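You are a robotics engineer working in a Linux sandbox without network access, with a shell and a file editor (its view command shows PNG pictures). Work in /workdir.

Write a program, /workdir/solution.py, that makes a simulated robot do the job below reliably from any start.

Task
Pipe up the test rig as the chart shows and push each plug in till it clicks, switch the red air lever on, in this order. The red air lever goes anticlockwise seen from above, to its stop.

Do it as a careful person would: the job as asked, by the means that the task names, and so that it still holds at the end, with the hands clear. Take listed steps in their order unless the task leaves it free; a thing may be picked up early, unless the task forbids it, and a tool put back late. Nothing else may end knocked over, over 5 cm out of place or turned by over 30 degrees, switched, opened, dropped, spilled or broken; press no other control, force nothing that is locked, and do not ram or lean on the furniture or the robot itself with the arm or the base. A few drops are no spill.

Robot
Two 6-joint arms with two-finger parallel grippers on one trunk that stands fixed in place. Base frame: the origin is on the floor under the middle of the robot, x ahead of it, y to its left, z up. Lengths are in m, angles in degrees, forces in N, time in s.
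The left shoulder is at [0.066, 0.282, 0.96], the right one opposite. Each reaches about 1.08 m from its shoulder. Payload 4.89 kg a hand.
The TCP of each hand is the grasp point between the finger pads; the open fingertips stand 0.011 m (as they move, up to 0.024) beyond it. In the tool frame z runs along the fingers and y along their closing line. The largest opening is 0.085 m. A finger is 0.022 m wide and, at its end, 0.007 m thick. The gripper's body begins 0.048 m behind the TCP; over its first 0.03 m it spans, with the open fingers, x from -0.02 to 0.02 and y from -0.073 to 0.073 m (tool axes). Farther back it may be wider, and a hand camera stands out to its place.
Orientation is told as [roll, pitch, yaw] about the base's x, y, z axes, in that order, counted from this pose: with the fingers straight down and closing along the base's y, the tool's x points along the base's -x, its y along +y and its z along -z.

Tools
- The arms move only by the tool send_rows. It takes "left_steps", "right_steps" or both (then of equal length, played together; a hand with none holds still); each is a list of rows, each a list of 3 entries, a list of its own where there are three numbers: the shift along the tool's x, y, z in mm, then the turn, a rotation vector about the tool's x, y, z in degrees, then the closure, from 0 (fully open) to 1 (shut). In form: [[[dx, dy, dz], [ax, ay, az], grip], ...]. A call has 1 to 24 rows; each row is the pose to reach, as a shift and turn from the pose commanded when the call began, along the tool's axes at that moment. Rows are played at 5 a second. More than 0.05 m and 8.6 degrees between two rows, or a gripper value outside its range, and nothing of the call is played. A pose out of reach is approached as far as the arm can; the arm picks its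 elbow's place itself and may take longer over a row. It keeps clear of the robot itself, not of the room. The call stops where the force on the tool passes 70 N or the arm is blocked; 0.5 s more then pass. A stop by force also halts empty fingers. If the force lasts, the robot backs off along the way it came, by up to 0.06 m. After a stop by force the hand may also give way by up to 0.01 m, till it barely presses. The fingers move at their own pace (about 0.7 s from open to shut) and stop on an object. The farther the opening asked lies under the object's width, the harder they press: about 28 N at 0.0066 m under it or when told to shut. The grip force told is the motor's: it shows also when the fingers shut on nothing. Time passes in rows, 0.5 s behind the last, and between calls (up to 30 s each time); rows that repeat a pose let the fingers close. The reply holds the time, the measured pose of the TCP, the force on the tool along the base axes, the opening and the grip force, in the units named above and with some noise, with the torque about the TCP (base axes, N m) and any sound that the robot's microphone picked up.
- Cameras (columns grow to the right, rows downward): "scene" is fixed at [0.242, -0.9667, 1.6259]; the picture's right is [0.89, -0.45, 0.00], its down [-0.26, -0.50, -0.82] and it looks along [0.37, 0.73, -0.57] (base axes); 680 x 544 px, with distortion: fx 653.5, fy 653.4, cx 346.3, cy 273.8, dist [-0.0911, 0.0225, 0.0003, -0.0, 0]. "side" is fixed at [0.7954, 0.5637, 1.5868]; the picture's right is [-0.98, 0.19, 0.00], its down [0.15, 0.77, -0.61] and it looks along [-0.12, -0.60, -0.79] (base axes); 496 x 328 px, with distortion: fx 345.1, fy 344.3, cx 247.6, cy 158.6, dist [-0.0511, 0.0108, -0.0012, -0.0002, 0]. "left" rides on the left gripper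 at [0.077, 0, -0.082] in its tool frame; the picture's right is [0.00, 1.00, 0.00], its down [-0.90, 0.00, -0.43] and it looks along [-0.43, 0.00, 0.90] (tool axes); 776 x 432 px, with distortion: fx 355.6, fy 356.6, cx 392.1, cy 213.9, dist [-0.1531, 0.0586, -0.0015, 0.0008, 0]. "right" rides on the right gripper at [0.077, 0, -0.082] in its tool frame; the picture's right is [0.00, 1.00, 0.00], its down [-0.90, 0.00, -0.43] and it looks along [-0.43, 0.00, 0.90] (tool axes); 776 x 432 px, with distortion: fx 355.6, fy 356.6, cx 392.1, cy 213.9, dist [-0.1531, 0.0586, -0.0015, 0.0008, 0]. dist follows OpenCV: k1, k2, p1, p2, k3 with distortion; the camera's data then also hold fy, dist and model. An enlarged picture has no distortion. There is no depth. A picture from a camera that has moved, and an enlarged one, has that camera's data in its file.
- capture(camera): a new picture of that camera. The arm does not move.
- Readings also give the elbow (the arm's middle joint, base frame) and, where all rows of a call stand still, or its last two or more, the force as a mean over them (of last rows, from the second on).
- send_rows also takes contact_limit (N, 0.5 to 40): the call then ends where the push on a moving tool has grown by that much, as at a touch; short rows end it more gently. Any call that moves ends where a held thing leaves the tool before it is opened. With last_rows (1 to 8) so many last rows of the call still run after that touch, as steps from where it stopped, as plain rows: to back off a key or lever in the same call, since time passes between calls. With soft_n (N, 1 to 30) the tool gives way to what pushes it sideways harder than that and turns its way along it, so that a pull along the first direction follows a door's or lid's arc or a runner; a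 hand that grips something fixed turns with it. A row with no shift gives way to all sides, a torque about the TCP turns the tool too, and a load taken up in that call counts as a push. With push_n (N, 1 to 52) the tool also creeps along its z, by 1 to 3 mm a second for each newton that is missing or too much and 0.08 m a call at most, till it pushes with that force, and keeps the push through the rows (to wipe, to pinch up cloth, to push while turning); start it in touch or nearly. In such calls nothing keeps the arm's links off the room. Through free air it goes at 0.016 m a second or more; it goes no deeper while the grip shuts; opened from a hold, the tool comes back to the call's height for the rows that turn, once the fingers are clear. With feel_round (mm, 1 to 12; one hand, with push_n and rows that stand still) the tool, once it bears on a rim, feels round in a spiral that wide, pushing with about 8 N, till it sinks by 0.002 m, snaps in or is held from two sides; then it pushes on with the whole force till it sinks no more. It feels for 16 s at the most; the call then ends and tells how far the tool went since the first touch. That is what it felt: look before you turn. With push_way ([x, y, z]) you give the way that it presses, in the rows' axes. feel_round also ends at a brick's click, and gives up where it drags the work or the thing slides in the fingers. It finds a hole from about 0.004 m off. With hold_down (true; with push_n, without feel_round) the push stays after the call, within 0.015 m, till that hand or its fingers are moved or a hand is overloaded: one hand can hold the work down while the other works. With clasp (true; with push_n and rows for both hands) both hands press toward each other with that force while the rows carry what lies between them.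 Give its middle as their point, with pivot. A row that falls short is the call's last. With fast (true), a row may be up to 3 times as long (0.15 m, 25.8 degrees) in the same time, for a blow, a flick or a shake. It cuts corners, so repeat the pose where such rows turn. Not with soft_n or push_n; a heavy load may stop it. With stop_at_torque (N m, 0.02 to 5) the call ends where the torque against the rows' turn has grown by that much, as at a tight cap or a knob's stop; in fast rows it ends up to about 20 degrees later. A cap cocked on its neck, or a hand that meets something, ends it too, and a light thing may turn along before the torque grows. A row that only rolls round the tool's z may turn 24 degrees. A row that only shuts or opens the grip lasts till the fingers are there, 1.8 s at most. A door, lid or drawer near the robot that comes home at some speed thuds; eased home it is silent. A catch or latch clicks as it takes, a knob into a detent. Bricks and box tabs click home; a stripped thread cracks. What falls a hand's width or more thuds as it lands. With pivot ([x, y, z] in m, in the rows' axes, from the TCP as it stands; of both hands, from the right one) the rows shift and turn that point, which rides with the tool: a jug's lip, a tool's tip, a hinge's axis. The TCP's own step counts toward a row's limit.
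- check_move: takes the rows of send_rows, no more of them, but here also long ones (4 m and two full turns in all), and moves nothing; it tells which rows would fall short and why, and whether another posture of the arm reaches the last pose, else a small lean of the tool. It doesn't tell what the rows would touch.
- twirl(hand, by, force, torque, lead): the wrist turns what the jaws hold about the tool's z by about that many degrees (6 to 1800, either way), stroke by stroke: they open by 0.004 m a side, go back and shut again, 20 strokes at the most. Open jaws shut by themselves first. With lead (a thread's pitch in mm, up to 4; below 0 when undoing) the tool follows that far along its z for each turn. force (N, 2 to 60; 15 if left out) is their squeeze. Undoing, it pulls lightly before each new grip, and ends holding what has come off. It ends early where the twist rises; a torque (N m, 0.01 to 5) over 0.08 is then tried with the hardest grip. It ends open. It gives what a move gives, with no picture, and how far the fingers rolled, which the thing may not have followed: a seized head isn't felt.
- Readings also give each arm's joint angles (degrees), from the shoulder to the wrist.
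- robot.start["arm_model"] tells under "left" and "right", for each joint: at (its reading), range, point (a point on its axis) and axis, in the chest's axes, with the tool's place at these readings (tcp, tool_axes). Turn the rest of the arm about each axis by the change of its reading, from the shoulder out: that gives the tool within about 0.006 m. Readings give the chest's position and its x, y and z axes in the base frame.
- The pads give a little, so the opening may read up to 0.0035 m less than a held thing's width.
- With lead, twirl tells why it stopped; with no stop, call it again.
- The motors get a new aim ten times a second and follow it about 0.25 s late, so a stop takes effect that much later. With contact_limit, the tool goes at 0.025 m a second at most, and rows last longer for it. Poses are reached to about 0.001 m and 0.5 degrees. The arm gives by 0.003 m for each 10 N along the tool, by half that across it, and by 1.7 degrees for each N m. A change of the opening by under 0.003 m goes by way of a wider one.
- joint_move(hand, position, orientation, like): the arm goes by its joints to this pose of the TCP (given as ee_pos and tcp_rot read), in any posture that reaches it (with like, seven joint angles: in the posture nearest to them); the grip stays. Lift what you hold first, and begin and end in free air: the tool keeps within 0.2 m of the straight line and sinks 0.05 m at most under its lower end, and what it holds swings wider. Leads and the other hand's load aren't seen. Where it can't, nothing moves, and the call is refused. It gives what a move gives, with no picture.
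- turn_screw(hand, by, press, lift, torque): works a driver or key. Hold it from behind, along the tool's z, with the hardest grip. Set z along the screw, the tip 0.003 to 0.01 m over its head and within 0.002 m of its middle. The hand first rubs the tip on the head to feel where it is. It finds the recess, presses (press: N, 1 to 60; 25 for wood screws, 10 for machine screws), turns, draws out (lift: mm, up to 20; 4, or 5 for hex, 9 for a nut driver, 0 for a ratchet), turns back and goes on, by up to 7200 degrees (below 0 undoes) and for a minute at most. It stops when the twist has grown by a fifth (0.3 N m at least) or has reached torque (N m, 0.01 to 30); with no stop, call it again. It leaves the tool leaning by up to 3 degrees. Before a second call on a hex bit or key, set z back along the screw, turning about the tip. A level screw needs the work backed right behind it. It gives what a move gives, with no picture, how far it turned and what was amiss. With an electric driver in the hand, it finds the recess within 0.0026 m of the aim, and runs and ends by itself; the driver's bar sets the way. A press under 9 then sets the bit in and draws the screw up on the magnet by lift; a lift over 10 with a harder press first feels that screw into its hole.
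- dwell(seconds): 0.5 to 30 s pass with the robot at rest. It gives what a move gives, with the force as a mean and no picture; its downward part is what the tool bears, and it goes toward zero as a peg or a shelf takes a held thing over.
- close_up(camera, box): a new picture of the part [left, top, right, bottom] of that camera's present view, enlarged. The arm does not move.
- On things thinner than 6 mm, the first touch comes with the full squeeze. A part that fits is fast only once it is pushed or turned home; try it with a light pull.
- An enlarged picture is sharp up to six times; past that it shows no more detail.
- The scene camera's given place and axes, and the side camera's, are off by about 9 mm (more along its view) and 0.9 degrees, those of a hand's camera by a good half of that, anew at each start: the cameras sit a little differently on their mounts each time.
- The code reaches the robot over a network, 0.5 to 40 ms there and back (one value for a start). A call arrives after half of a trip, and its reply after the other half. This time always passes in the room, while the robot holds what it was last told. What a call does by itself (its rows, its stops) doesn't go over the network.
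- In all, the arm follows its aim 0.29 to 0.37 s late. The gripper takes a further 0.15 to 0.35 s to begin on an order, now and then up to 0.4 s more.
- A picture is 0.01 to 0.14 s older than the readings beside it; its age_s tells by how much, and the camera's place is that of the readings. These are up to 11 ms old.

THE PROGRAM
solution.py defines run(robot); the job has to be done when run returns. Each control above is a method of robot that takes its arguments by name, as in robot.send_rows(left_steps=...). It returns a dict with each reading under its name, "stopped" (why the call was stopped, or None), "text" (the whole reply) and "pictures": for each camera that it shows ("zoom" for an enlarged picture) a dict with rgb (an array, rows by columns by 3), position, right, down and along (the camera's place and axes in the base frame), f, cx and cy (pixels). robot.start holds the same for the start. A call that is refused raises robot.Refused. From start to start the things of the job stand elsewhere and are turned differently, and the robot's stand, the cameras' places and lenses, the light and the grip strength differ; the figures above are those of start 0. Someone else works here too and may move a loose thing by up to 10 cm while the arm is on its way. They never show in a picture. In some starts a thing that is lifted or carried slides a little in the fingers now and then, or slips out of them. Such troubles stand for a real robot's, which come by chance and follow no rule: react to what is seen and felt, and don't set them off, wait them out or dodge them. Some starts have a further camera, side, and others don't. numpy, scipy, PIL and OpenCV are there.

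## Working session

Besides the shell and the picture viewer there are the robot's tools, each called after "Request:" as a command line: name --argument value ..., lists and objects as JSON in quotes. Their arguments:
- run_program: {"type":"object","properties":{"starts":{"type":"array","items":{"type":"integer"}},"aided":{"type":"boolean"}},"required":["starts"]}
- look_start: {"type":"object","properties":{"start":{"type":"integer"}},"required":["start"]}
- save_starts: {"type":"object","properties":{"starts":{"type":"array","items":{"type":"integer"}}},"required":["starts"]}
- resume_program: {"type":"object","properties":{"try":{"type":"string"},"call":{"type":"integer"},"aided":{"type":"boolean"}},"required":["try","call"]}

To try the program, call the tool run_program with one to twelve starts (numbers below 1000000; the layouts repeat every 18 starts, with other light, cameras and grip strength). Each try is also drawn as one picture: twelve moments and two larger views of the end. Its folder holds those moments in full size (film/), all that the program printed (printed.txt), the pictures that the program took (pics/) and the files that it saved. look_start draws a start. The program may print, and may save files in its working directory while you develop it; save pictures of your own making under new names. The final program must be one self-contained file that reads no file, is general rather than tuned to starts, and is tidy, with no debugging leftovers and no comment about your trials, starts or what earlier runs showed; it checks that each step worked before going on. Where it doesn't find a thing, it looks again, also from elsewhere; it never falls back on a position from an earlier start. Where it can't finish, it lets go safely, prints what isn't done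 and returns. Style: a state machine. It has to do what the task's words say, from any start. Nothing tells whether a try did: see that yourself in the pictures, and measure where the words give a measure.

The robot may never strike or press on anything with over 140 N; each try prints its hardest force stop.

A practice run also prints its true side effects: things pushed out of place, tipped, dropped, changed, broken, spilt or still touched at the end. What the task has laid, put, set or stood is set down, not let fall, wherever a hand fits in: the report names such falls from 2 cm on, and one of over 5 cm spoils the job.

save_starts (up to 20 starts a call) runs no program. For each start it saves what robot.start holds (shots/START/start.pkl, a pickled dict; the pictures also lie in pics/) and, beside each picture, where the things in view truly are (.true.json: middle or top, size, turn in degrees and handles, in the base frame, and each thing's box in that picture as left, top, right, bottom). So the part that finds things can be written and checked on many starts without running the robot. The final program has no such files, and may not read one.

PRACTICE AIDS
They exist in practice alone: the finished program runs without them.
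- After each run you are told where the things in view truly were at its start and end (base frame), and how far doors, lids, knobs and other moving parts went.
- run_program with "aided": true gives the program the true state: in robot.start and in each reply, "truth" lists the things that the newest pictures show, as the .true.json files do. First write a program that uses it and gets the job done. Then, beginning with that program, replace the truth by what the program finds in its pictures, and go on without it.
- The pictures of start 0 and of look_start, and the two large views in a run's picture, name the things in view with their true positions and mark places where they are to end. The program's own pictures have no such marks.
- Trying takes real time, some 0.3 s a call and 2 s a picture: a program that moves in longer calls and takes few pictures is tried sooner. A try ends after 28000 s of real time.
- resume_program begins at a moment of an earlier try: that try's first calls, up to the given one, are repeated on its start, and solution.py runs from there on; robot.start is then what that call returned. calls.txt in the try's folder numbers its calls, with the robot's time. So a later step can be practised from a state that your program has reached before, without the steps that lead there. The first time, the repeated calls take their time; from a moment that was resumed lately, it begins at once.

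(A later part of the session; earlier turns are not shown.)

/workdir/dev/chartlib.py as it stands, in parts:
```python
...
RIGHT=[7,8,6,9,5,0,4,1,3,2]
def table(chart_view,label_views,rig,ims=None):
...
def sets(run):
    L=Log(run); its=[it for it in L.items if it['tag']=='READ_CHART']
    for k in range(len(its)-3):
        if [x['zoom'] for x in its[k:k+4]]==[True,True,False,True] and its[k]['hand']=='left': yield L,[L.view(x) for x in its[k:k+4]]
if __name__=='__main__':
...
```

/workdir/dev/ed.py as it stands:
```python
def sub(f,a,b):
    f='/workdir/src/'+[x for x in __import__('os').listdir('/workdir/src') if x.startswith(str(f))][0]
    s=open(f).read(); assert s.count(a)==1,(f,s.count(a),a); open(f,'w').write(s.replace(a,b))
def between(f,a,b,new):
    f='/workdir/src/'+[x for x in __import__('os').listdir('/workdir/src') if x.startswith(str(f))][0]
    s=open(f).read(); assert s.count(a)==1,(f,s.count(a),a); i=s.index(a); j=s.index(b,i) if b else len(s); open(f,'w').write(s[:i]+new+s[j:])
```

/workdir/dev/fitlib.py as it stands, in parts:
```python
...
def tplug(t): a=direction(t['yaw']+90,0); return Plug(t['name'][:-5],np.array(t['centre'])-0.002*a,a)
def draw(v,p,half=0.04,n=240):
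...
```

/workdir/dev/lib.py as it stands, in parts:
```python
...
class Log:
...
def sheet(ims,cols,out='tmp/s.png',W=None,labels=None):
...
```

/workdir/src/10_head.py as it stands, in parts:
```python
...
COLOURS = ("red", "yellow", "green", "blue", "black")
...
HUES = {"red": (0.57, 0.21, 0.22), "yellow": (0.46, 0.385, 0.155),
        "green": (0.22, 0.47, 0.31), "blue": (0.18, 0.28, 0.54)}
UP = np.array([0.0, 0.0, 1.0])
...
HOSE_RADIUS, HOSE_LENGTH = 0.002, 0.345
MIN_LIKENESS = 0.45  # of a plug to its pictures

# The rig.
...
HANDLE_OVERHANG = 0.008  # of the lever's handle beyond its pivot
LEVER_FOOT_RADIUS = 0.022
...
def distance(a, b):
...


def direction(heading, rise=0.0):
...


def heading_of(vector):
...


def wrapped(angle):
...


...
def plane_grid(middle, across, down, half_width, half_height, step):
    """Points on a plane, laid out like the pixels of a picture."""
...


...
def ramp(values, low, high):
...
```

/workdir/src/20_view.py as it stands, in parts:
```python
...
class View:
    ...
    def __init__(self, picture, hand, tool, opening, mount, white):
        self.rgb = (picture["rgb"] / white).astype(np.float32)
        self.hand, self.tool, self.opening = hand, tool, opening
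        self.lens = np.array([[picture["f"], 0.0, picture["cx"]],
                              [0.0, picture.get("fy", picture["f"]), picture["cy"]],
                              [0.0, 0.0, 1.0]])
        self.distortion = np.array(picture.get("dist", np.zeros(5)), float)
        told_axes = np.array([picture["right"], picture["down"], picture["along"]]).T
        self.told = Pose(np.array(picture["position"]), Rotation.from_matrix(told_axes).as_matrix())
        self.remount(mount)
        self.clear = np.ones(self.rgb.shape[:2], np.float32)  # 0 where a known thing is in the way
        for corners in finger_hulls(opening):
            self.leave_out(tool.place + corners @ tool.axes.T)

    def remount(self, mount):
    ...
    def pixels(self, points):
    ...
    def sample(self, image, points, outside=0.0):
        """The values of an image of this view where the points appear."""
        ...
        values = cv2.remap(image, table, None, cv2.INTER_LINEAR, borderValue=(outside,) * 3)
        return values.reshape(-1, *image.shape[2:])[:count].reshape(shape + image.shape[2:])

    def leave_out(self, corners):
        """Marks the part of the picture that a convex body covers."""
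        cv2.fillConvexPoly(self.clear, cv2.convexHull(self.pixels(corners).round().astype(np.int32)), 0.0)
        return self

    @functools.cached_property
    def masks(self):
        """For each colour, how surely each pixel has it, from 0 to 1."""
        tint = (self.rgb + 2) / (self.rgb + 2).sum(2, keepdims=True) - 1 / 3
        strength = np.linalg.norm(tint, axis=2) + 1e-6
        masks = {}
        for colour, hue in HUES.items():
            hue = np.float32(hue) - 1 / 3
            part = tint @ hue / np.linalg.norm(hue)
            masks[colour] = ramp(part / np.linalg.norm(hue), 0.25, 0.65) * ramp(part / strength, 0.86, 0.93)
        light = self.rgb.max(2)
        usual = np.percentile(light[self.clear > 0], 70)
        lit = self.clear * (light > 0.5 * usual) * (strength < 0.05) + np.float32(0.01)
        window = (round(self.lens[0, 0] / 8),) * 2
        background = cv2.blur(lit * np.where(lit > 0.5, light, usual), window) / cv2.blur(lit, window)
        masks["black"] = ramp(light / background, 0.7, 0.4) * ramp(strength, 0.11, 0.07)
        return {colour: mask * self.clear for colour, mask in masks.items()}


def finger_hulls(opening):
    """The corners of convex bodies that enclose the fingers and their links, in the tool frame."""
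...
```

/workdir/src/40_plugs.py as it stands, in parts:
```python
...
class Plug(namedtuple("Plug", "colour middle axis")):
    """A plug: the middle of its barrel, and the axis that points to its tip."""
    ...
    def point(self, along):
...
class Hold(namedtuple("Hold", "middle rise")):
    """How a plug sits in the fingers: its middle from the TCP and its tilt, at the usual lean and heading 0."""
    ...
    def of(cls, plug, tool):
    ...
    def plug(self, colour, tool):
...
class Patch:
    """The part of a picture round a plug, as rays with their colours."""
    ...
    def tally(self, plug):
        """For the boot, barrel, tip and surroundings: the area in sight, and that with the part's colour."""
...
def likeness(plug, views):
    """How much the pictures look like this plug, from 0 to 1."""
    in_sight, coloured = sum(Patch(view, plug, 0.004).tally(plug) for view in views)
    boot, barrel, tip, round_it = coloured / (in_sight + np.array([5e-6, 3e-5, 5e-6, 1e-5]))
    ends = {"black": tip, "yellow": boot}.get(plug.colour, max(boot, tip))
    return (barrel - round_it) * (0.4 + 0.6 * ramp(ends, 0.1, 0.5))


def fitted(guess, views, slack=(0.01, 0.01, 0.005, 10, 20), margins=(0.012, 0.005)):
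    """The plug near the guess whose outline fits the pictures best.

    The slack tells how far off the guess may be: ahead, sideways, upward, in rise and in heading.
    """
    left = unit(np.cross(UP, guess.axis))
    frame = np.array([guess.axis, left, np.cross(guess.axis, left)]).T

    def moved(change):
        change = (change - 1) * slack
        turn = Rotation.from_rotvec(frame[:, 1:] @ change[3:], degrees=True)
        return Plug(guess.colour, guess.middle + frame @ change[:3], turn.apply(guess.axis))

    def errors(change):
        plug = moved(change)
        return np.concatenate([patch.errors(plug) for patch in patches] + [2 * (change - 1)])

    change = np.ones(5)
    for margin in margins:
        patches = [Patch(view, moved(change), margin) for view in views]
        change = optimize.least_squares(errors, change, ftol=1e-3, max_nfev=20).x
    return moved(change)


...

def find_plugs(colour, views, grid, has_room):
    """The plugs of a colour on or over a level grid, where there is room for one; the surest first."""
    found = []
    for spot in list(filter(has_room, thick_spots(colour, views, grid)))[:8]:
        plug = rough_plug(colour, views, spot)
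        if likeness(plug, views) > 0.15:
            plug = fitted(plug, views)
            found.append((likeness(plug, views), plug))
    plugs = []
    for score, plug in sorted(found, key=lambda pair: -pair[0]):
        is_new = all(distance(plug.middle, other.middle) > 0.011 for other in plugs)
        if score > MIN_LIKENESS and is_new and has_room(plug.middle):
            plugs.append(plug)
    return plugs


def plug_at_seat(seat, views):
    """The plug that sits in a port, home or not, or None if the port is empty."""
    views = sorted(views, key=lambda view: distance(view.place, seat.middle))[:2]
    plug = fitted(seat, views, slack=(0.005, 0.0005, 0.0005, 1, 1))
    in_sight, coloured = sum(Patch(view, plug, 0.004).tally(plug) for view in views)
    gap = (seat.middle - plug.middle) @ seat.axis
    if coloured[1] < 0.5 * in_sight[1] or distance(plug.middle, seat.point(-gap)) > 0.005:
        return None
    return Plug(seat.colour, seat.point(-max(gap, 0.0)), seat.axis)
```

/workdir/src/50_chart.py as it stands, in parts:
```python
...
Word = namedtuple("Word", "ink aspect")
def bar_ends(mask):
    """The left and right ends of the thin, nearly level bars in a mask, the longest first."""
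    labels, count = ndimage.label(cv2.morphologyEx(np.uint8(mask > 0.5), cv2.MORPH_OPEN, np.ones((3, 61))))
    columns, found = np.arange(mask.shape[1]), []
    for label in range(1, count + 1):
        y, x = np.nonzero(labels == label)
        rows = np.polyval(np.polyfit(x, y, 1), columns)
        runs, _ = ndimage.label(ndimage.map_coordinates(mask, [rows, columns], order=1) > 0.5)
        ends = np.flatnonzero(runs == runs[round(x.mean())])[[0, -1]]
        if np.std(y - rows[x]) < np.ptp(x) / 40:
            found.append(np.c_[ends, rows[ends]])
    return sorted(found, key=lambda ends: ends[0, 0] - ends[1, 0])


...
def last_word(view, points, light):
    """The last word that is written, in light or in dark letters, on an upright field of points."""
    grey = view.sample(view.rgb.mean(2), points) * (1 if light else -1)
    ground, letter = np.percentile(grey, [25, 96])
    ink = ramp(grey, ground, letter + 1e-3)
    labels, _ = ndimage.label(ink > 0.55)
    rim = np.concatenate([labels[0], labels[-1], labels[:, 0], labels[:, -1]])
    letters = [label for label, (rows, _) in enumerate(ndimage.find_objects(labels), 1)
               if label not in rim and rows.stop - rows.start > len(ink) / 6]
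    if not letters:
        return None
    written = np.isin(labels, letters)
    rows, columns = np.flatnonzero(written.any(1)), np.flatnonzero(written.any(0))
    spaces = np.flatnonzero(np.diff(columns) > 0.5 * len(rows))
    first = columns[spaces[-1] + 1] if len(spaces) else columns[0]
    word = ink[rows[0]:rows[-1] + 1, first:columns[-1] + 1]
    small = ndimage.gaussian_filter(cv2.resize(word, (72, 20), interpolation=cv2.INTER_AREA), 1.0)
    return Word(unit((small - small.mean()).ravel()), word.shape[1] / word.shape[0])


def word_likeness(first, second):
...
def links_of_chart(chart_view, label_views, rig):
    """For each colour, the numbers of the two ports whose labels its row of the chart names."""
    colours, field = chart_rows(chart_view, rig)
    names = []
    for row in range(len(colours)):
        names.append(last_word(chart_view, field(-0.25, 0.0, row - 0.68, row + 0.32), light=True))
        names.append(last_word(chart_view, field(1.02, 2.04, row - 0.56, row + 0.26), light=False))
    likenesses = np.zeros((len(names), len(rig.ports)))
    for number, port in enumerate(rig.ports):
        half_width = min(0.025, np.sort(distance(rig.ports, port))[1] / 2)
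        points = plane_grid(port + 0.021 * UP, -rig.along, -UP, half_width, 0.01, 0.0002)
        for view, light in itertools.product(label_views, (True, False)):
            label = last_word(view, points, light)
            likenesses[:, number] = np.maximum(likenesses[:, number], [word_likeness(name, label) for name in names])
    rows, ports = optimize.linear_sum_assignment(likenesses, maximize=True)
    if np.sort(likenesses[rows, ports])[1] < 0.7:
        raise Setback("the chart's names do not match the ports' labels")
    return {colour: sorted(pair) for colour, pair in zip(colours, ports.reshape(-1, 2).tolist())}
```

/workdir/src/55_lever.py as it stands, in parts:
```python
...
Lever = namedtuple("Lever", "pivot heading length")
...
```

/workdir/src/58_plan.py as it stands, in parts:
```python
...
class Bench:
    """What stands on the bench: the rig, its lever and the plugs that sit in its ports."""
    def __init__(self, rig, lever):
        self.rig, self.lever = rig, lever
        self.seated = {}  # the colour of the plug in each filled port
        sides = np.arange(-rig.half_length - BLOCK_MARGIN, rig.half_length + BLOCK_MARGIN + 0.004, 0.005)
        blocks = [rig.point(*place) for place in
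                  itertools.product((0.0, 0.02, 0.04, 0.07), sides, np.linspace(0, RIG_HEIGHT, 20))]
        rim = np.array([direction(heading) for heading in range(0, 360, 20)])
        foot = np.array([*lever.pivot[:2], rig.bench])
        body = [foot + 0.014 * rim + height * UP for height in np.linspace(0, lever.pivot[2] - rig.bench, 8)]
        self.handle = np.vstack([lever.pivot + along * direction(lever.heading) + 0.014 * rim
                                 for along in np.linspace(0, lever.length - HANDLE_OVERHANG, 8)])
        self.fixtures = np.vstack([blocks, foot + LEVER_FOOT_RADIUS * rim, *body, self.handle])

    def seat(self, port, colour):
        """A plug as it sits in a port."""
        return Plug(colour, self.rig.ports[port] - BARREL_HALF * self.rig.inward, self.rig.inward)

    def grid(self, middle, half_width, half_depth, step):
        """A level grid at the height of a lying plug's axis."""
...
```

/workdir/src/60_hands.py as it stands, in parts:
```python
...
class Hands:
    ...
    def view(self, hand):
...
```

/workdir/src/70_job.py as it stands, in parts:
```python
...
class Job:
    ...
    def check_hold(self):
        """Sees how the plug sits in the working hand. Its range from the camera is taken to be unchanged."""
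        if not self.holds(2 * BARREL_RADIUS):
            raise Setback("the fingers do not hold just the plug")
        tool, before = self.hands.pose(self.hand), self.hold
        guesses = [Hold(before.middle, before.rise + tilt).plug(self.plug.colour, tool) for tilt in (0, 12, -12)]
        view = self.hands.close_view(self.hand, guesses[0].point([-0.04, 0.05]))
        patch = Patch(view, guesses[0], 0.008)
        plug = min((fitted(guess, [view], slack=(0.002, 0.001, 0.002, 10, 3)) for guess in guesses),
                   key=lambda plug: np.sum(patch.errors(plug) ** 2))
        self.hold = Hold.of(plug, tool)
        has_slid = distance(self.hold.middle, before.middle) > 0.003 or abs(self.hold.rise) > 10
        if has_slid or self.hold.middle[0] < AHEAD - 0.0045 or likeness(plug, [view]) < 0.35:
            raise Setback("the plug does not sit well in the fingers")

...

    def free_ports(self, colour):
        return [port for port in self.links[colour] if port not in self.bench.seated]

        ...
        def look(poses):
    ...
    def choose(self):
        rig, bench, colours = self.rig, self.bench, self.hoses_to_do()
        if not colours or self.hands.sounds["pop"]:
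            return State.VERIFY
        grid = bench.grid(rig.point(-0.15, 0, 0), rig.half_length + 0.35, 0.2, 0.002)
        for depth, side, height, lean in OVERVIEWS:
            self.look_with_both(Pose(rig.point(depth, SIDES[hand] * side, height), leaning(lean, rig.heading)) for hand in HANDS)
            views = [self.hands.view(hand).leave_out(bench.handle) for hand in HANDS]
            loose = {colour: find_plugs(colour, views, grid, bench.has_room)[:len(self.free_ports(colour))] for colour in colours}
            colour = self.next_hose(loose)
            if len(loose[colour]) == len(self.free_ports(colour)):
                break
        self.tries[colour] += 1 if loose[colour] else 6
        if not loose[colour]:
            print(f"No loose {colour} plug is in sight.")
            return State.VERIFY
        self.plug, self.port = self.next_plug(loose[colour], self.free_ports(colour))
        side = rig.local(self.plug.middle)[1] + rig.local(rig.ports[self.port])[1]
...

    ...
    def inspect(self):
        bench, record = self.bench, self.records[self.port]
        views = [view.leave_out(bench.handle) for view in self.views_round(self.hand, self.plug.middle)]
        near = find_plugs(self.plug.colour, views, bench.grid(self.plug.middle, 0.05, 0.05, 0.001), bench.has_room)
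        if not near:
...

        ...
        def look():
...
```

```bash
cd /workdir; python - <<'E'
s=open('dev/chartlib.py').read()
s=s.replace("and its[k]['hand']=='left'","and its[k]['hand']=='left' and its[k+3]['hand']=='right'"); open('dev/chartlib.py','w').write(s)
E
python dev/chartlib.py; cat > tmp/t12.py <<'E'
__name__='x'
exec(open('/workdir/dev/chartlib.py').read())
ims=[]
for run in ('008_start20','007_start4'):
    L,(a,b,w,z)=next(sets(run)); rig=L.rig; T,names=table(z,[a,b],rig)
    for n in (1,3,5,7):
        port=rig.ports[RIGHT[n]]; points = plane_grid(port + 0.021 * UP, -rig.along, -UP, 0.024, 0.01, 0.0002)
        lab=max([last_word(v,points,l) for v in (a,b) for l in (True,False)],key=lambda x:word_likeness(names[n],x))
        print(run,n,round(names[n].aspect,2),round(lab.aspect,2),round(names[n].ink@lab.ink,2))
        ims.append(cv2.resize(np.vstack([x.ink.reshape(20,72) for x in (names[n],lab)])*2000+128,None,fx=4,fy=4))
sheet(ims,4)
E
python tmp/t12.py
```

```text
007_start0 [0.97 0.96 0.95 0.97 0.95 0.78 0.94 0.82 0.95 0.94] next 0.66
007_start10 [0.96 0.95 0.96 0.96 0.98 0.9  0.94 0.9  0.92 0.93] next 0.68
007_start4 [0.98 0.98 0.96 0.98 0.98 0.93 0.96 0.94 0.94 0.95] next 0.67
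008_start19 [0.99 0.89 0.99 0.92 0.98 0.72 0.97 0.88 0.96 0.87] next 0.7
008_start20 [0.94 0.85 0.93 0.84 0.93 0.69 0.91 0.69 0.92 0.  ] next 0.61
008_start20 [0.95 0.78 0.93 0.84 0.95 0.65 0.93 0.58 0.91 0.85] next 0.64
008_start20 [0.95 0.9  0.94 0.87 0.93 0.63 0.92 0.72 0.91 0.  ] next 0.64
008_start21 [0.99 0.91 0.96 0.9  0.99 0.63 0.98 0.83 0.96 0.84] next 0.69
008_start23 [0.98 0.96 0.92 0.98 0.95 0.96 0.92 0.94 0.94 0.95] next 0.65
008_start24 [0.97 0.9  0.96 0.96 0.95 0.94 0.94 0.93 0.95 0.96] next 0.66
008_start25 [0.97 0.97 0.95 0.97 0.98 0.95 0.96 0.89 0.94 0.94] next 0.68
008_start26 [0.99 0.96 0.98 0.95 0.98 0.95 0.96 0.96 0.95 0.94] next 0.67
008_start27 [0.98 0.92 0.98 0.89 0.97 0.72 0.97 0.88 0.95 0.9 ] next 0.69
008_start31 [0.98 0.97 0.94 0.98 0.97 0.95 0.95 0.96 0.92 0.94] next 0.66
008_start33 [0.99 0.94 0.98 0.94 0.98 0.86 0.95 0.85 0.95 0.85] next 0.68
008_start34 [0.98 0.92 0.96 0.94 0.96 0.96 0.96 0.94 0.93 0.93] next 0.68
008_start35 [0.95 0.9  0.93 0.89 0.93 0.84 0.91 0.79 0.88 0.79] next 0.64
008_start20 1 4.82 4.94 0.86
008_start20 3 3.72 3.91 0.87
008_start20 5 5.74 6.11 0.72
008_start20 7 3.08 3.34 0.73
007_start4 1 4.85 4.83 0.99
007_start4 3 3.75 3.8 0.99
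007_start4 5 6.16 6.62 0.97
007_start4 7 3.18 3.43 0.98
```

View /workdir/tmp/s.png

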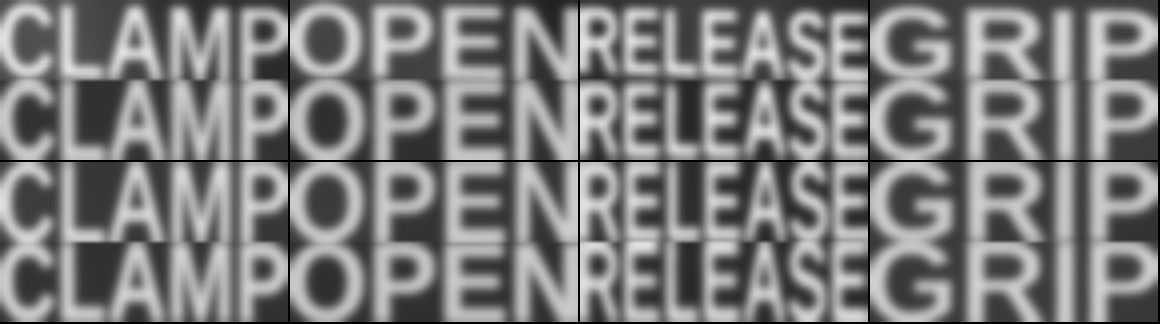

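```bash
cd /workdir; python - <<'E'
exec(open('/workdir/dev/ed.py').read())
sub(50,'''    labels, count = ndimage.label(cv2.morphologyEx(np.uint8(mask > 0.5), cv2.MORPH_OPEN, np.ones((3, 61))))
''','''    strokes = [cv2.line(np.zeros((25, 61), np.uint8), (0, 12 - drop), (60, 12 + drop), 1, 2)
               for drop in range(-9, 10, 3)]
    solid = np.max([cv2.morphologyEx(np.uint8(mask > 0.5), cv2.MORPH_OPEN, stroke) for stroke in strokes], axis=0)
    labels, count = ndimage.label(solid)
''')
between(50,'    written = np.isin(labels, letters)','    return Word(','''    y, x = np.nonzero(np.isin(labels, letters))
    slope = min(np.linspace(-0.08, 0.08, 33), key=lambda slope: np.ptp(y - slope * x)) * (len(letters) > 1)
    columns = np.unique(x)
    spaces = np.flatnonzero(np.diff(columns) > 0.5 * np.ptp(y - slope * x))
    columns = np.arange(columns[spaces[-1] + 1] if len(spaces) else columns[0], columns[-1] + 1)
    level = (y - slope * x)[x >= columns[0]]
    rows = np.arange(level.min(), level.max() + 0.5)[:, None] + slope * columns
    word = ndimage.map_coordinates(ink, np.broadcast_arrays(rows, columns), order=1)
    small = ndimage.gaussian_filter(cv2.resize(word, (72, 20), interpolation=cv2.INTER_AREA), 1.3)
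''')
sub(50,'[1] < 0.7:','[1] < 0.75:')
E
python dev/chartlib.py; sed -i 's/^sheet/#sheet/' tmp/t11.py; python tmp/t11.py
```

```text
007_start0 [0.98 0.94 0.95 0.96 0.97 0.95 0.94 0.98 0.97 0.97] next 0.69
007_start10 [0.97 0.93 0.95 0.97 0.97 0.94 0.94 0.99 0.94 0.98] next 0.69
007_start4 [0.98 0.98 0.96 0.99 0.98 0.95 0.96 0.95 0.95 0.97] next 0.7
008_start19 [0.99 0.95 0.99 0.95 0.97 0.94 0.97 0.93 0.96 0.95] next 0.71
008_start20 [0.94 0.91 0.94 0.94 0.93 0.88 0.92 0.96 0.91 0.93] next 0.66
008_start20 [0.96 0.91 0.94 0.93 0.94 0.87 0.94 0.94 0.92 0.92] next 0.67
008_start20 [0.96 0.95 0.94 0.94 0.93 0.96 0.92 0.96 0.92 0.  ] next 0.66
008_start21 [0.98 0.96 0.98 0.94 0.99 0.93 0.99 0.93 0.96 0.92] next 0.72
008_start23 [0.97 0.97 0.92 0.98 0.95 0.97 0.93 0.96 0.93 0.97] next 0.67
008_start24 [0.97 0.91 0.96 0.97 0.96 0.98 0.95 0.95 0.94 0.96] next 0.68
008_start25 [0.97 0.98 0.97 0.97 0.97 0.98 0.97 0.95 0.95 0.96] next 0.71
008_start26 [0.99 0.97 0.98 0.97 0.97 0.96 0.97 0.97 0.95 0.95] next 0.7
008_start27 [0.98 0.91 0.98 0.88 0.98 0.69 0.97 0.9  0.94 0.89] next 0.7
008_start31 [0.98 0.97 0.95 0.98 0.98 0.95 0.96 0.96 0.93 0.95] next 0.69
008_start33 [0.99 0.96 0.97 0.94 0.97 0.94 0.96 0.91 0.95 0.93] next 0.7
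008_start34 [0.98 0.91 0.97 0.96 0.96 0.96 0.96 0.95 0.93 0.94] next 0.7
008_start35 [0.95 0.96 0.94 0.98 0.93 0.96 0.92 0.96 0.89 0.95] next 0.66
```

```bash
cd /workdir; cat > dev/states.py <<'E'
exec(open('/workdir/dev/lib.py').read())
L=Log(sys.argv[1]); a,b=int(sys.argv[2]),int(sys.argv[3])
for i,k,v in L.d['notes']:
    if not a<=i<=b: continue
    if k=='state' and v[0] not in ('CHOOSE','CARRY','LET_GO','INSERT'): print(i,v[:3],v[3] and (v[3][0],np.round(v[3][1],3),round(heading_of(v[3][2]))))
    if k=='setback': print(i,'   !',v)
E
python dev/states.py 008_start27 80 510 | grep -v "'red\|'yel\|'green"| head -40
```

```text
85 ['INSPECT', 'right', 2] ('black', array([ 0.787, -0.091,  0.745]), -6)
92 ['GRASP', 'right', 2] ('black', array([ 0.786, -0.091,  0.745]), -6)
101    ! the plug does not sit well in the fingers
108 ['INSPECT', 'right', 2] ('black', array([ 0.779, -0.291,  0.746]), -27)
115 ['GRASP', 'right', 2] ('black', array([ 0.778, -0.29 ,  0.745]), -27)
124    ! the plug does not sit well in the fingers
131 ['INSPECT', 'right', 2] ('black', array([ 0.781, -0.292,  0.746]), -27)
138 ['GRASP', 'right', 2] ('black', array([ 0.78 , -0.292,  0.746]), -27)
147    ! the plug does not sit well in the fingers
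154 ['INSPECT', 'right', 2] ('black', array([ 0.78 , -0.291,  0.746]), -28)
161 ['GRASP', 'right', 2] ('black', array([ 0.779, -0.291,  0.745]), -28)
170    ! the plug does not sit well in the fingers
177 ['INSPECT', 'right', 2] ('black', array([ 0.781, -0.291,  0.746]), -25)
184 ['GRASP', 'right', 2] ('black', array([ 0.78 , -0.29 ,  0.745]), -25)
191    ! the plug does not sit well in the fingers
197 ['INSPECT', 'right', 2] ('black', array([ 0.781, -0.29 ,  0.746]), -26)
204 ['SHIFT', 'right', 2] ('black', array([ 0.781, -0.29 ,  0.746]), -26)
381 ['INSPECT', 'right', 2] ('black', array([ 0.754, -0.273,  0.746]), -40)
388 ['SHIFT', 'right', 2] ('black', array([ 0.753, -0.273,  0.745]), -40)
402 ['INSPECT', 'right', 2] ('black', array([ 0.71 , -0.234,  0.748]), -33)
408    ! the plug no longer lies where it did
411 ['INSPECT', 'right', 2] ('black', array([ 0.71 , -0.233,  0.748]), -34)
417    ! the plug no longer lies where it did
420 ['INSPECT', 'right', 2] ('black', array([ 0.71 , -0.234,  0.75 ]), -34)
426    ! the plug no longer lies where it did
429 ['INSPECT', 'right', 2] ('black', array([ 0.71 , -0.234,  0.749]), -34)
435    ! the plug no longer lies where it did
438 ['INSPECT', 'right', 2] ('black', array([ 0.71 , -0.233,  0.749]), -34)
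444    ! the plug no longer lies where it did
447 ['INSPECT', 'right', 2] ('black', array([ 0.71 , -0.233,  0.749]), -34)
453    ! the plug no longer lies where it did
456 ['INSPECT', 'right', 2] ('black', array([ 0.71 , -0.234,  0.749]), -34)
462    ! the plug no longer lies where it did
465 ['INSPECT', 'right', 2] ('black', array([ 0.71 , -0.234,  0.749]), -34)
471    ! the plug no longer lies where it did
480 ['INSPECT', 'right', 2] ('black', array([ 0.71 , -0.234,  0.749]), -33)
486    ! the plug no longer lies where it did
489 ['INSPECT', 'right', 2] ('black', array([ 0.71 , -0.234,  0.749]), -34)
495    ! the plug no longer lies where it did
498 ['INSPECT', 'right', 2] ('black', array([ 0.71 , -0.233,  0.749]), -34)
```

```bash
cd /workdir; cat > tmp/t13.py <<'E'
exec(open('/workdir/dev/fitlib.py').read())
L=Log('008_start27'); ims=[]; labs=[]; print(L.white)
holds={n[0]-1:n[2] for n in L.d['notes'] if n[1]=='check_hold'}
for it in L.items:
    if it['i'] in (98,100,123,190) or (it['i'] in (403,404,405,406,407) ):
        v=L.view(it); t=min([t for t in it['truth'] if t['name']=='black plug'],key=lambda t:distance(t['centre'],v.tool.place if it['zoom'] else [0.71,-0.234,0.75]))
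        a=direction(t['yaw']+90,t['tilt']-90); T=Plug('black',np.array(t['centre'])-0.002*a,a)
        s,c=Patch(v,T,0.004).tally(T); print(it['i'],it['tag'],round(likeness(T,[v]),2),(c/s).round(2),(s*1e6).round(),t['tilt'],Hold.of(T,v.tool) if it['zoom'] else '')
        ims.append(draw(v,T,0.04,400)); labs.append(it['i'])
        m=v.masks; v.rgb=np.dstack([m['yellow'],m['black'],m['blue']])*180; ims.append(draw(v,T,0.04,400)); labs.append('')
sheet(ims,8,labels=labs)
E
python tmp/t13.py
```

```text
{'left': array([1.0828176, 1.0202907, 0.896109 ], dtype=float32), 'right': array([1.0652914 , 1.0236349 , 0.91021585], dtype=float32)}
98 GRASP 0.47 [0.82 0.9  0.51 0.06] [ 62. 217.   5. 274.] 90 Hold(middle=array([ 0.01020086,  0.        , -0.02071731]), rise=np.float64(-0.09980765896409759))
100 INSERT 0.36 [0.94 0.87 0.43 0.12] [ 62. 218.   5. 244.] 90 Hold(middle=array([ 0.01017431, -0.        , -0.02046353]), rise=np.float64(0.1962944280913955))
123 INSERT 0.29 [0.94 0.8  0.38 0.14] [ 62. 214.   4. 255.] 90 Hold(middle=array([ 0.01058546, -0.        , -0.02180415]), rise=np.float64(-1.0955304893171465))
190 GRASP 0.27 [0.84 0.83 0.   0.06] [ 61. 210.   4. 257.] 89 Hold(middle=array([ 0.0100375 , -0.        , -0.02058265]), rise=np.float64(-1.0999975629938272))
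403 INSPECT 0.53 [0.79 0.71 0.65 0.12] [ 62. 358.  49. 868.] 96 
405 INSPECT 0.29 [0.58 0.45 0.79 0.13] [ 56. 365.  63. 844.] 96 
407 INSPECT 0.29 [0.52 0.38 0.83 0.07] [ 50. 365.  69. 847.] 96 
```

View /workdir/tmp/s.png

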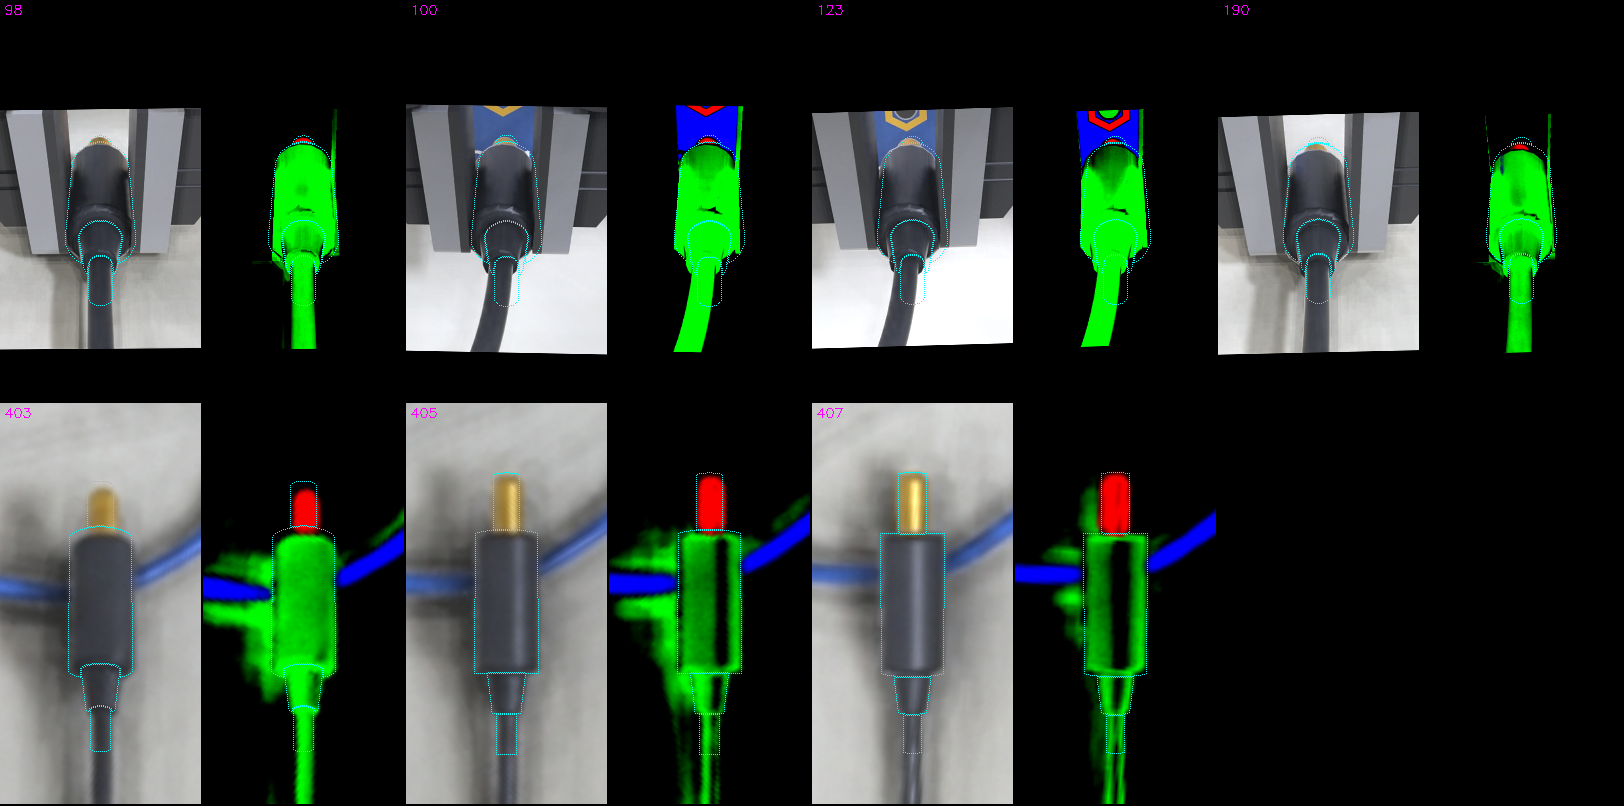

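```bash
cd /workdir; cat > tmp/t14.py <<'E'
exec(open('/workdir/dev/fitlib.py').read())
np.set_printoptions(linewidth=200,suppress=True)
ims=[];labs=[]
for run in sorted(os.listdir('runs')):
    if run<'007' or '20' in run: continue
    L=Log(run); F=[];B=[]
    its=[it for it in L.items if it['tag'] in('INSPECT','CHOOSE')]
    for it in its[:60:2]:
        v=L.view(it); ts=[t for t in it['truth'] if t['name']=='black plug' and t['centre'][2]<0.755]
        if not ts: continue
        tint=(v.rgb+2)/(v.rgb+2).sum(2,keepdims=True)-1/3; strength=np.linalg.norm(tint,axis=2); light=v.rgb.max(2)
        usual = np.percentile(light[v.clear > 0], 70); lit = v.clear * (light > 0.5 * usual) * (strength < 0.05) + np.float32(0.01)
        window = (round(v.lens[0, 0] / 8),) * 2
        bg = cv2.blur(lit * np.where(lit > 0.5, light, usual), window) / cv2.blur(lit, window)
        feat=np.dstack([v.rgb[...,0]/bg,(v.rgb[...,2]-v.rgb[...,0])/(v.rgb.mean(2)+5),np.max([v.masks[c] for c in HUES],0)]).astype(np.float32)
        for t in ts:
            T=tplug(t)
            if v.sample(v.clear,T.point([-0.03,0,0.03])).min()<1: continue
            side=np.cross(UP,T.axis); g=plane_grid(T.middle,side,T.axis,0.004,0.009,0.001); F.append(v.sample(feat,g).reshape(-1,3))
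            for s in (1,-1):
                g=plane_grid(T.middle+s*0.014*side,side,T.axis,0.004,0.012,0.001); B.append(v.sample(feat,g).reshape(-1,3))
    F=np.vstack(F);B=np.vstack(B); F=F[F[:,2]<0.1];B=B[B[:,2]<0.02]; Bd=B[B[:,0]<0.7]
    print(run[4:],(L.white['right'][0]/L.white['right'][2]).round(2),'plug dark',np.percentile(F[:,0],[10,50,90]).round(2),'blue',np.percentile(F[:,1],[10,50,90]).round(2),'| round dark',np.percentile(B[:,0],[2,10,50]).round(2),'shadow blue',np.percentile(Bd[:,1],[10,50,90]).round(2))
E
python tmp/t14.py
```

```text
start0 1.23 plug dark [0.27 0.32 0.37] blue [0.07 0.11 0.15] | round dark [0.59 0.74 0.96] shadow blue [-0.04 -0.01  0.01]
start10 1.17 plug dark [0.28 0.33 0.39] blue [0.09 0.12 0.15] | round dark [0.53 0.77 0.98] shadow blue [-0.04 -0.01  0.04]
start4 1.23 plug dark [0.27 0.34 0.41] blue [0.08 0.12 0.15] | round dark [0.38 0.71 0.94] shadow blue [-0.02  0.    0.08]
start19 1.2 plug dark [0.29 0.35 0.45] blue [0.09 0.13 0.16] | round dark [0.66 0.8  0.95] shadow blue [-0.02 -0.    0.02]
start21 1.25 plug dark [0.3  0.36 0.43] blue [0.07 0.11 0.14] | round dark [0.69 0.83 0.95] shadow blue [-0.02 -0.01  0.01]
start23 1.21 plug dark [0.28 0.33 0.4 ] blue [0.11 0.15 0.17] | round dark [0.51 0.69 0.95] shadow blue [-0.01  0.01  0.04]
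start24 1.13 plug dark [0.32 0.38 0.44] blue [0.07 0.13 0.15] | round dark [0.56 0.77 0.97] shadow blue [-0.    0.01  0.03]
start25 1.23 plug dark [0.31 0.38 0.45] blue [0.08 0.12 0.14] | round dark [0.55 0.71 0.95] shadow blue [-0.02  0.    0.04]
start26 1.17 plug dark [0.28 0.37 0.48] blue [0.08 0.12 0.14] | round dark [0.6  0.76 0.95] shadow blue [-0.03 -0.01  0.  ]
start27 1.17 plug dark [0.31 0.36 0.42] blue [0.09 0.13 0.16] | round dark [0.48 0.64 0.96] shadow blue [-0.05 -0.02  0.  ]
start31 1.1 plug dark [0.3  0.37 0.42] blue [0.1  0.13 0.15] | round dark [0.49 0.67 0.95] shadow blue [-0.01  0.    0.01]
start33 1.1 plug dark [0.28 0.36 0.48] blue [0.07 0.11 0.13] | round dark [0.51 0.73 0.94] shadow blue [-0.02  0.    0.06]
start34 1.19 plug dark [0.31 0.37 0.48] blue [0.09 0.12 0.15] | round dark [0.52 0.72 0.94] shadow blue [-0.02 -0.    0.01]
start35 1.13 plug dark [0.3  0.37 0.48] blue [0.1  0.14 0.16] | round dark [0.58 0.74 0.96] shadow blue [-0.01  0.    0.02]
```

```bash
cd /workdir; python - <<'E'
exec(open('/workdir/dev/ed.py').read())
sub(20,'''        masks["black"] = ramp(light / background, 0.7, 0.4) * ramp(strength, 0.11, 0.07)
''','''        coolness = 3 * (tint[..., 2] - tint[..., 0])  # a shadow keeps the bench's warm tint, a black thing does not
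        masks["black"] = ramp(self.rgb[..., 0] / background - coolness, 0.62, 0.36) * ramp(strength, 0.11, 0.07)
''')
sub(40,'''def fitted(guess''','''def shows_barrel(plug, views):
    """Whether the pictures have the plug's colour over most of its barrel."""
    in_sight, coloured = sum(Patch(view, plug, 0.004).tally(plug) for view in views)
    return coloured[1] > 0.5 * in_sight[1]


def fitted(guess''')
sub(40,'''    in_sight, coloured = sum(Patch(view, plug, 0.004).tally(plug) for view in views)
    gap =''','''    gap =''')
sub(40,'if coloured[1] < 0.5 * in_sight[1] or distance','if not shows_barrel(plug, views) or distance')
sub(70,'or likeness(plug, [view]) < 0.35:','or not shows_barrel(plug, [view]):')
E
cat > dev/regress.py <<'E'
# regress.py PART COLOURS [first run] : find_plugs on logged overviews and inspections
exec(open('/workdir/dev/fitlib.py').read())
np.set_printoptions(linewidth=200,suppress=True)
cols=sys.argv[2].split(','); S={'CHOOSE':[],'INSPECT':[]}
def tp(t): a=direction(t['yaw']+90,t['tilt']-90); return Plug(t['name'][:-5],np.array(t['centre'])-0.002*a,a)
for run in [r for r in sorted(os.listdir('runs')) if r>=(sys.argv[3:] or ['007'])[0]][int(sys.argv[1])::2]:
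    L=Log(run); rig=L.rig
    if not L.d['lever']: continue
    b=Bench(rig,Lever(*L.d['lever'])); sts=[n for n in L.d['notes'] if n[1]=='state']; last=None
    for n,m in zip(sts,sts[1:]):
        tag=n[2][0]
        if tag not in S: continue
        its=[it for it in L.items if n[0]<=it['i']<m[0]][:2 if tag=='CHOOSE' else 3]
        if not its or not its[0]['truth']: continue
        T={(t['name'],*t['centre']):tp(t) for it in its for t in it['truth'] if 'plug' in t['name']}.values()
        b.seated={int(distance(rig.ports,p.middle).argmin()):p.colour for p in T if p.middle[2]>0.775 and p.middle[0]>0.85}
        loose=[p for p in T if not(p.middle[2]>0.775 and p.middle[0]>0.85)]
        if tag=='INSPECT':
            P=Plug(*n[2][3]); cs=[c for c in cols if c==P.colour]; grid=b.grid(P.middle,0.05,0.05,0.001); loose=[p for p in loose if np.abs(p.middle-P.middle)[:2].max()<0.045]
        else: cs=[c for c in cols if any(p.colour==c for p in loose)]; grid=b.grid(rig.point(-0.15, 0, 0), rig.half_length + 0.35, 0.2, 0.002)
        if not cs: continue
        vs=[L.view(it).leave_out(b.handle) for it in its]
        for c in cs:
            ps=find_plugs(c,vs,grid,b.has_room)
            for q in [q for q in loose if q.colour==c]:
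                near=[p for p in ps if distance(p.middle,q.middle)<0.012]
                if not near: print('MISS',run,n[0],tag,c,q.middle.round(3),round(likeness(q,vs),2),[round(float(v.sample(v.clear,q.middle)),1) for v in vs]); continue
                p=near[0]; S[tag].append([(p.middle-q.middle)@q.axis*1000,(p.middle-q.middle)@np.cross(UP,q.axis)*1000,(p.middle-q.middle)[2]*1000,wrapped(p.heading-q.heading),likeness(p,vs)])
            for p in ps:
                if min(distance(p.middle,q.middle) for q in T if q.colour==c)>=0.012: print('GHOST',run,n[0],tag,c,p.middle.round(3),round(likeness(p,vs),2))
for k,E in S.items():
    E=np.array(E); print(k,len(E),E.mean(0).round(2),E.std(0).round(2),np.abs(E).max(0).round(1),np.sort(E[:,4])[:4].round(2))
E
export OMP_NUM_THREADS=1 OPENBLAS_NUM_THREADS=1; time (python dev/regress.py 0 black > tmp/a.txt & python dev/regress.py 1 black > tmp/b.txt; wait); cat tmp/a.txt tmp/b.txt | tail -40; python dev/chartlib.py | cut -c1-90 | awk '{print $1,$(NF-2),$NF}' | tr '\n' ';'
```

```text
GHOST 008_start27 28 CHOOSE black [0.86  0.171 0.746] 0.56
GHOST 008_start27 28 CHOOSE black [0.873 0.151 0.745] 0.56
GHOST 008_start27 55 CHOOSE black [0.86  0.171 0.746] 0.57
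GHOST 008_start27 55 CHOOSE black [0.874 0.152 0.745] 0.55
GHOST 008_start27 82 CHOOSE black [0.86  0.171 0.747] 0.55
GHOST 008_start27 82 CHOOSE black [0.872 0.151 0.746] 0.53
GHOST 008_start27 105 CHOOSE black [0.874 0.152 0.745] 0.57
GHOST 008_start27 105 CHOOSE black [0.86  0.171 0.746] 0.57
GHOST 008_start27 128 CHOOSE black [0.861 0.172 0.746] 0.58
GHOST 008_start27 128 CHOOSE black [0.874 0.152 0.745] 0.56
GHOST 008_start27 151 CHOOSE black [0.861 0.172 0.745] 0.57
GHOST 008_start27 151 CHOOSE black [0.871 0.151 0.747] 0.5
GHOST 008_start27 174 CHOOSE black [0.873 0.151 0.746] 0.57
GHOST 008_start27 174 CHOOSE black [0.86  0.171 0.746] 0.55
GHOST 008_start27 194 CHOOSE black [0.86  0.171 0.746] 0.57
GHOST 008_start27 194 CHOOSE black [0.872 0.151 0.746] 0.53
GHOST 008_start27 215 CHOOSE black [0.86  0.171 0.747] 0.56
GHOST 008_start27 215 CHOOSE black [0.873 0.152 0.745] 0.55
GHOST 008_start27 242 CHOOSE black [0.86  0.172 0.746] 0.57
GHOST 008_start27 242 CHOOSE black [0.873 0.151 0.746] 0.54
GHOST 008_start27 269 CHOOSE black [0.86  0.172 0.746] 0.56
GHOST 008_start27 269 CHOOSE black [0.873 0.152 0.745] 0.5
CHOOSE 98 [-0.12 -0.21 -0.89 -0.12  0.79] [0.45 0.87 0.89 0.44 0.04] [1.1 2.2 3.  1.  0.8] [0.63 0.69 0.69 0.69]
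INSPECT 33 [-0.7   0.24 -0.53 -0.    0.79] [0.35 0.52 0.71 0.34 0.06] [1.4 1.3 1.4 0.8 0.9] [0.67 0.7  0.71 0.71]
GHOST 008_start21 28 CHOOSE black [0.858 0.262 0.746] 0.52
GHOST 008_start21 28 CHOOSE black [0.874 0.247 0.746] 0.49
GHOST 008_start21 55 CHOOSE black [0.858 0.262 0.747] 0.53
GHOST 008_start21 55 CHOOSE black [0.874 0.247 0.746] 0.5
CHOOSE 49 [-0.58 -0.06 -0.97 -0.16  0.8 ] [0.68 0.95 0.67 0.52 0.04] [1.9 2.1 2.2 1.6 0.8] [0.63 0.66 0.74 0.74]
INSPECT 18 [-0.65 -0.05 -0.6  -0.05  0.83] [0.53 0.58 0.64 0.54 0.02] [1.8 1.  1.7 1.4 0.9] [0.76 0.78 0.82 0.82]
007_start0 0.97] 0.68;007_start10 0.98] 0.69;007_start4 0.97] 0.7;008_start19 0.93] 0.71;008_start20 0.94] 0.63;008_start20 0.92] 0.67;008_start20 ] 0.65;008_start21 0.92] 0.72;008_start23 0.96] 0.67;008_start24 0.96] 0.67;008_start25 0.96] 0.7;008_start26 0.95] 0.7;008_start27 ] 0.7;008_start31 0.94] 0.69;008_start33 0.92] 0.7;008_start34 0.94] 0.7;008_start35 0.95] 0.66;
real	0m54.255s
user	1m24.481s
sys	0m1.145s
```

```bash
cd /workdir; python - <<'E'
exec(open('/workdir/dev/ed.py').read())
between(58,'        body = [foot','    def seat(','''        body = [foot + 0.014 * rim + height * UP for height in np.linspace(0, lever.pivot[2] - rig.bench, 8)]
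        handle = [lever.pivot + along * direction(lever.heading) + 0.014 * rim
                  for along in np.linspace(0, lever.length - HANDLE_OVERHANG, 8)]
        self.lever_parts = [foot + LEVER_FOOT_RADIUS * rim + 0.003 * UP, np.vstack(body), np.vstack(handle)]
        self.fixtures = np.vstack([blocks, *self.lever_parts])

''')
between(20,'    def leave_out','    @functools','''    def leave_out(self, bodies):
        """Marks the parts of the picture that convex bodies, given by their corners, cover."""
        for corners in bodies:
            cv2.fillConvexPoly(self.clear, cv2.convexHull(self.pixels(corners).round().astype(np.int32)), 0.0)
        return self

''')
sub(20,'''        for corners in finger_hulls(opening):
            self.leave_out(tool.place + corners @ tool.axes.T)
''','''        self.leave_out(tool.place + corners @ tool.axes.T for corners in finger_hulls(opening))
''')
sub(70,'.view(hand).leave_out(bench.handle)','.view(hand).leave_out(bench.lever_parts)')
sub(70,'view.leave_out(bench.handle)','view.leave_out(bench.lever_parts)')
sub(40,'def find_plugs(colour, views, grid, has_room):','def find_plugs(colour, views, grid, has_room, least_likeness):')
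sub(40,'score > MIN_LIKENESS','score > least_likeness')
sub(10,'MIN_LIKENESS = 0.45  # of a plug to its pictures\n','')
sub(70,'''    def free_ports(self, colour):''','''    def loose_plugs(self, colour, views, grid):
        """The more tries a hose has taken, the less like a plug a thing may look."""
        least_likeness = np.interp(self.tries[colour], (4, 12), (0.45, 0.25))
        return find_plugs(colour, views, grid, self.bench.has_room, least_likeness)

    def free_ports(self, colour):''')
sub(70,'find_plugs(colour, views, grid, bench.has_room)[','self.loose_plugs(colour, views, grid)[')
sub(70,'find_plugs(self.plug.colour, views, bench.grid(self.plug.middle, 0.05, 0.05, 0.001), bench.has_room)','self.loose_plugs(self.plug.colour, views, bench.grid(self.plug.middle, 0.05, 0.05, 0.001))')
E
sed -i 's/b.handle/b.lever_parts/; s/grid,b.has_room)/grid,b.has_room,0.45)/' dev/regress.py
export OMP_NUM_THREADS=1 OPENBLAS_NUM_THREADS=1; (python dev/regress.py 0 red,yellow,green,blue,black > tmp/a.txt & python dev/regress.py 1 red,yellow,green,blue,black > tmp/b.txt; wait); cat tmp/a.txt tmp/b.txt | cut -c1-200 | tail -40
```

```text
GHOST 008_start23 55 CHOOSE red [0.798 0.102 0.784] 0.57
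MISS 008_start23 55 CHOOSE yellow [0.748 0.099 0.746] 0.34 [1.0, 1.0]
MISS 008_start23 82 CHOOSE yellow [0.748 0.099 0.746] 0.33 [1.0, 1.0]
GHOST 008_start23 102 CHOOSE red [0.798 0.101 0.785] 0.6
MISS 008_start23 102 CHOOSE yellow [0.748 0.099 0.746] 0.34 [1.0, 1.0]
MISS 008_start23 123 CHOOSE yellow [0.748 0.099 0.746] 0.37 [1.0, 1.0]
MISS 008_start23 150 CHOOSE yellow [0.748 0.099 0.746] 0.34 [1.0, 0.6]
GHOST 008_start23 177 CHOOSE red [0.797 0.101 0.785] 0.59
MISS 008_start23 177 CHOOSE yellow [0.748 0.099 0.746] 0.34 [1.0, 1.0]
MISS 008_start23 225 CHOOSE yellow [0.715 0.028 0.747] 0.35 [1.0, 1.0]
MISS 008_start23 246 CHOOSE yellow [0.675 0.011 0.747] 0.34 [1.0, 1.0]
GHOST 008_start27 28 CHOOSE black [0.86  0.171 0.746] 0.48
GHOST 008_start27 28 CHOOSE black [0.871 0.152 0.745] 0.46
GHOST 008_start27 82 CHOOSE black [0.871 0.151 0.746] 0.49
GHOST 008_start27 105 CHOOSE black [0.861 0.171 0.746] 0.48
GHOST 008_start27 128 CHOOSE black [0.86  0.171 0.746] 0.45
GHOST 008_start27 128 CHOOSE black [0.871 0.152 0.745] 0.45
GHOST 008_start27 174 CHOOSE black [0.872 0.151 0.745] 0.47
GHOST 008_start27 194 CHOOSE black [0.872 0.151 0.746] 0.51
GHOST 008_start27 194 CHOOSE black [0.859 0.171 0.746] 0.5
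GHOST 008_start27 215 CHOOSE black [0.86  0.171 0.746] 0.45
GHOST 008_start27 215 CHOOSE black [0.872 0.151 0.746] 0.45
GHOST 008_start27 269 CHOOSE black [0.872 0.151 0.745] 0.47
GHOST 008_start35 28 CHOOSE blue [ 0.936 -0.204  0.755] 0.47
CHOOSE 524 [-0.36 -0.09  0.38 -0.14  0.77] [0.71 0.75 0.96 0.51 0.08] [2.2 2.4 3.  2.4 0.9] [0.46 0.46 0.47 0.48]
INSPECT 103 [-0.38 -0.02  0.03 -0.02  0.84] [0.59 0.64 0.9  0.34 0.06] [1.6 1.9 1.8 0.8 0.9] [0.67 0.7  0.71 0.71]
GHOST 007_start10 374 CHOOSE yellow [0.807 0.214 0.782] 0.45
GHOST 008_start21 55 CHOOSE yellow [0.817 0.228 0.778] 0.51
GHOST 008_start21 138 CHOOSE yellow [0.816 0.227 0.78 ] 0.47
GHOST 008_start21 165 CHOOSE yellow [0.818 0.228 0.775] 0.48
GHOST 008_start31 28 CHOOSE red [0.807 0.216 0.788] 0.52
GHOST 008_start31 55 CHOOSE red [0.809 0.217 0.784] 0.51
GHOST 008_start31 82 CHOOSE red [0.806 0.216 0.789] 0.47
GHOST 008_start31 82 CHOOSE blue [ 0.736 -0.128  0.777] 0.76
GHOST 008_start31 109 CHOOSE red [0.809 0.217 0.783] 0.49
GHOST 008_start31 136 CHOOSE red [0.807 0.216 0.787] 0.52
GHOST 008_start31 163 CHOOSE red [0.807 0.216 0.787] 0.52
MISS 008_start34 55 CHOOSE yellow [0.817 0.252 0.746] 0.42 [1.0, 0.0]
CHOOSE 463 [-0.67 -0.07  0.19 -0.16  0.75] [0.82 0.89 0.8  0.51 0.08] [3.5 2.5 2.5 1.7 0.9] [0.46 0.48 0.48 0.49]
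INSPECT 86 [-0.54 -0.08 -0.07 -0.03  0.85] [0.62 0.64 0.69 0.41 0.03] [2.3 2.3 1.7 1.4 0.9] [0.7  0.75 0.76 0.76]
```

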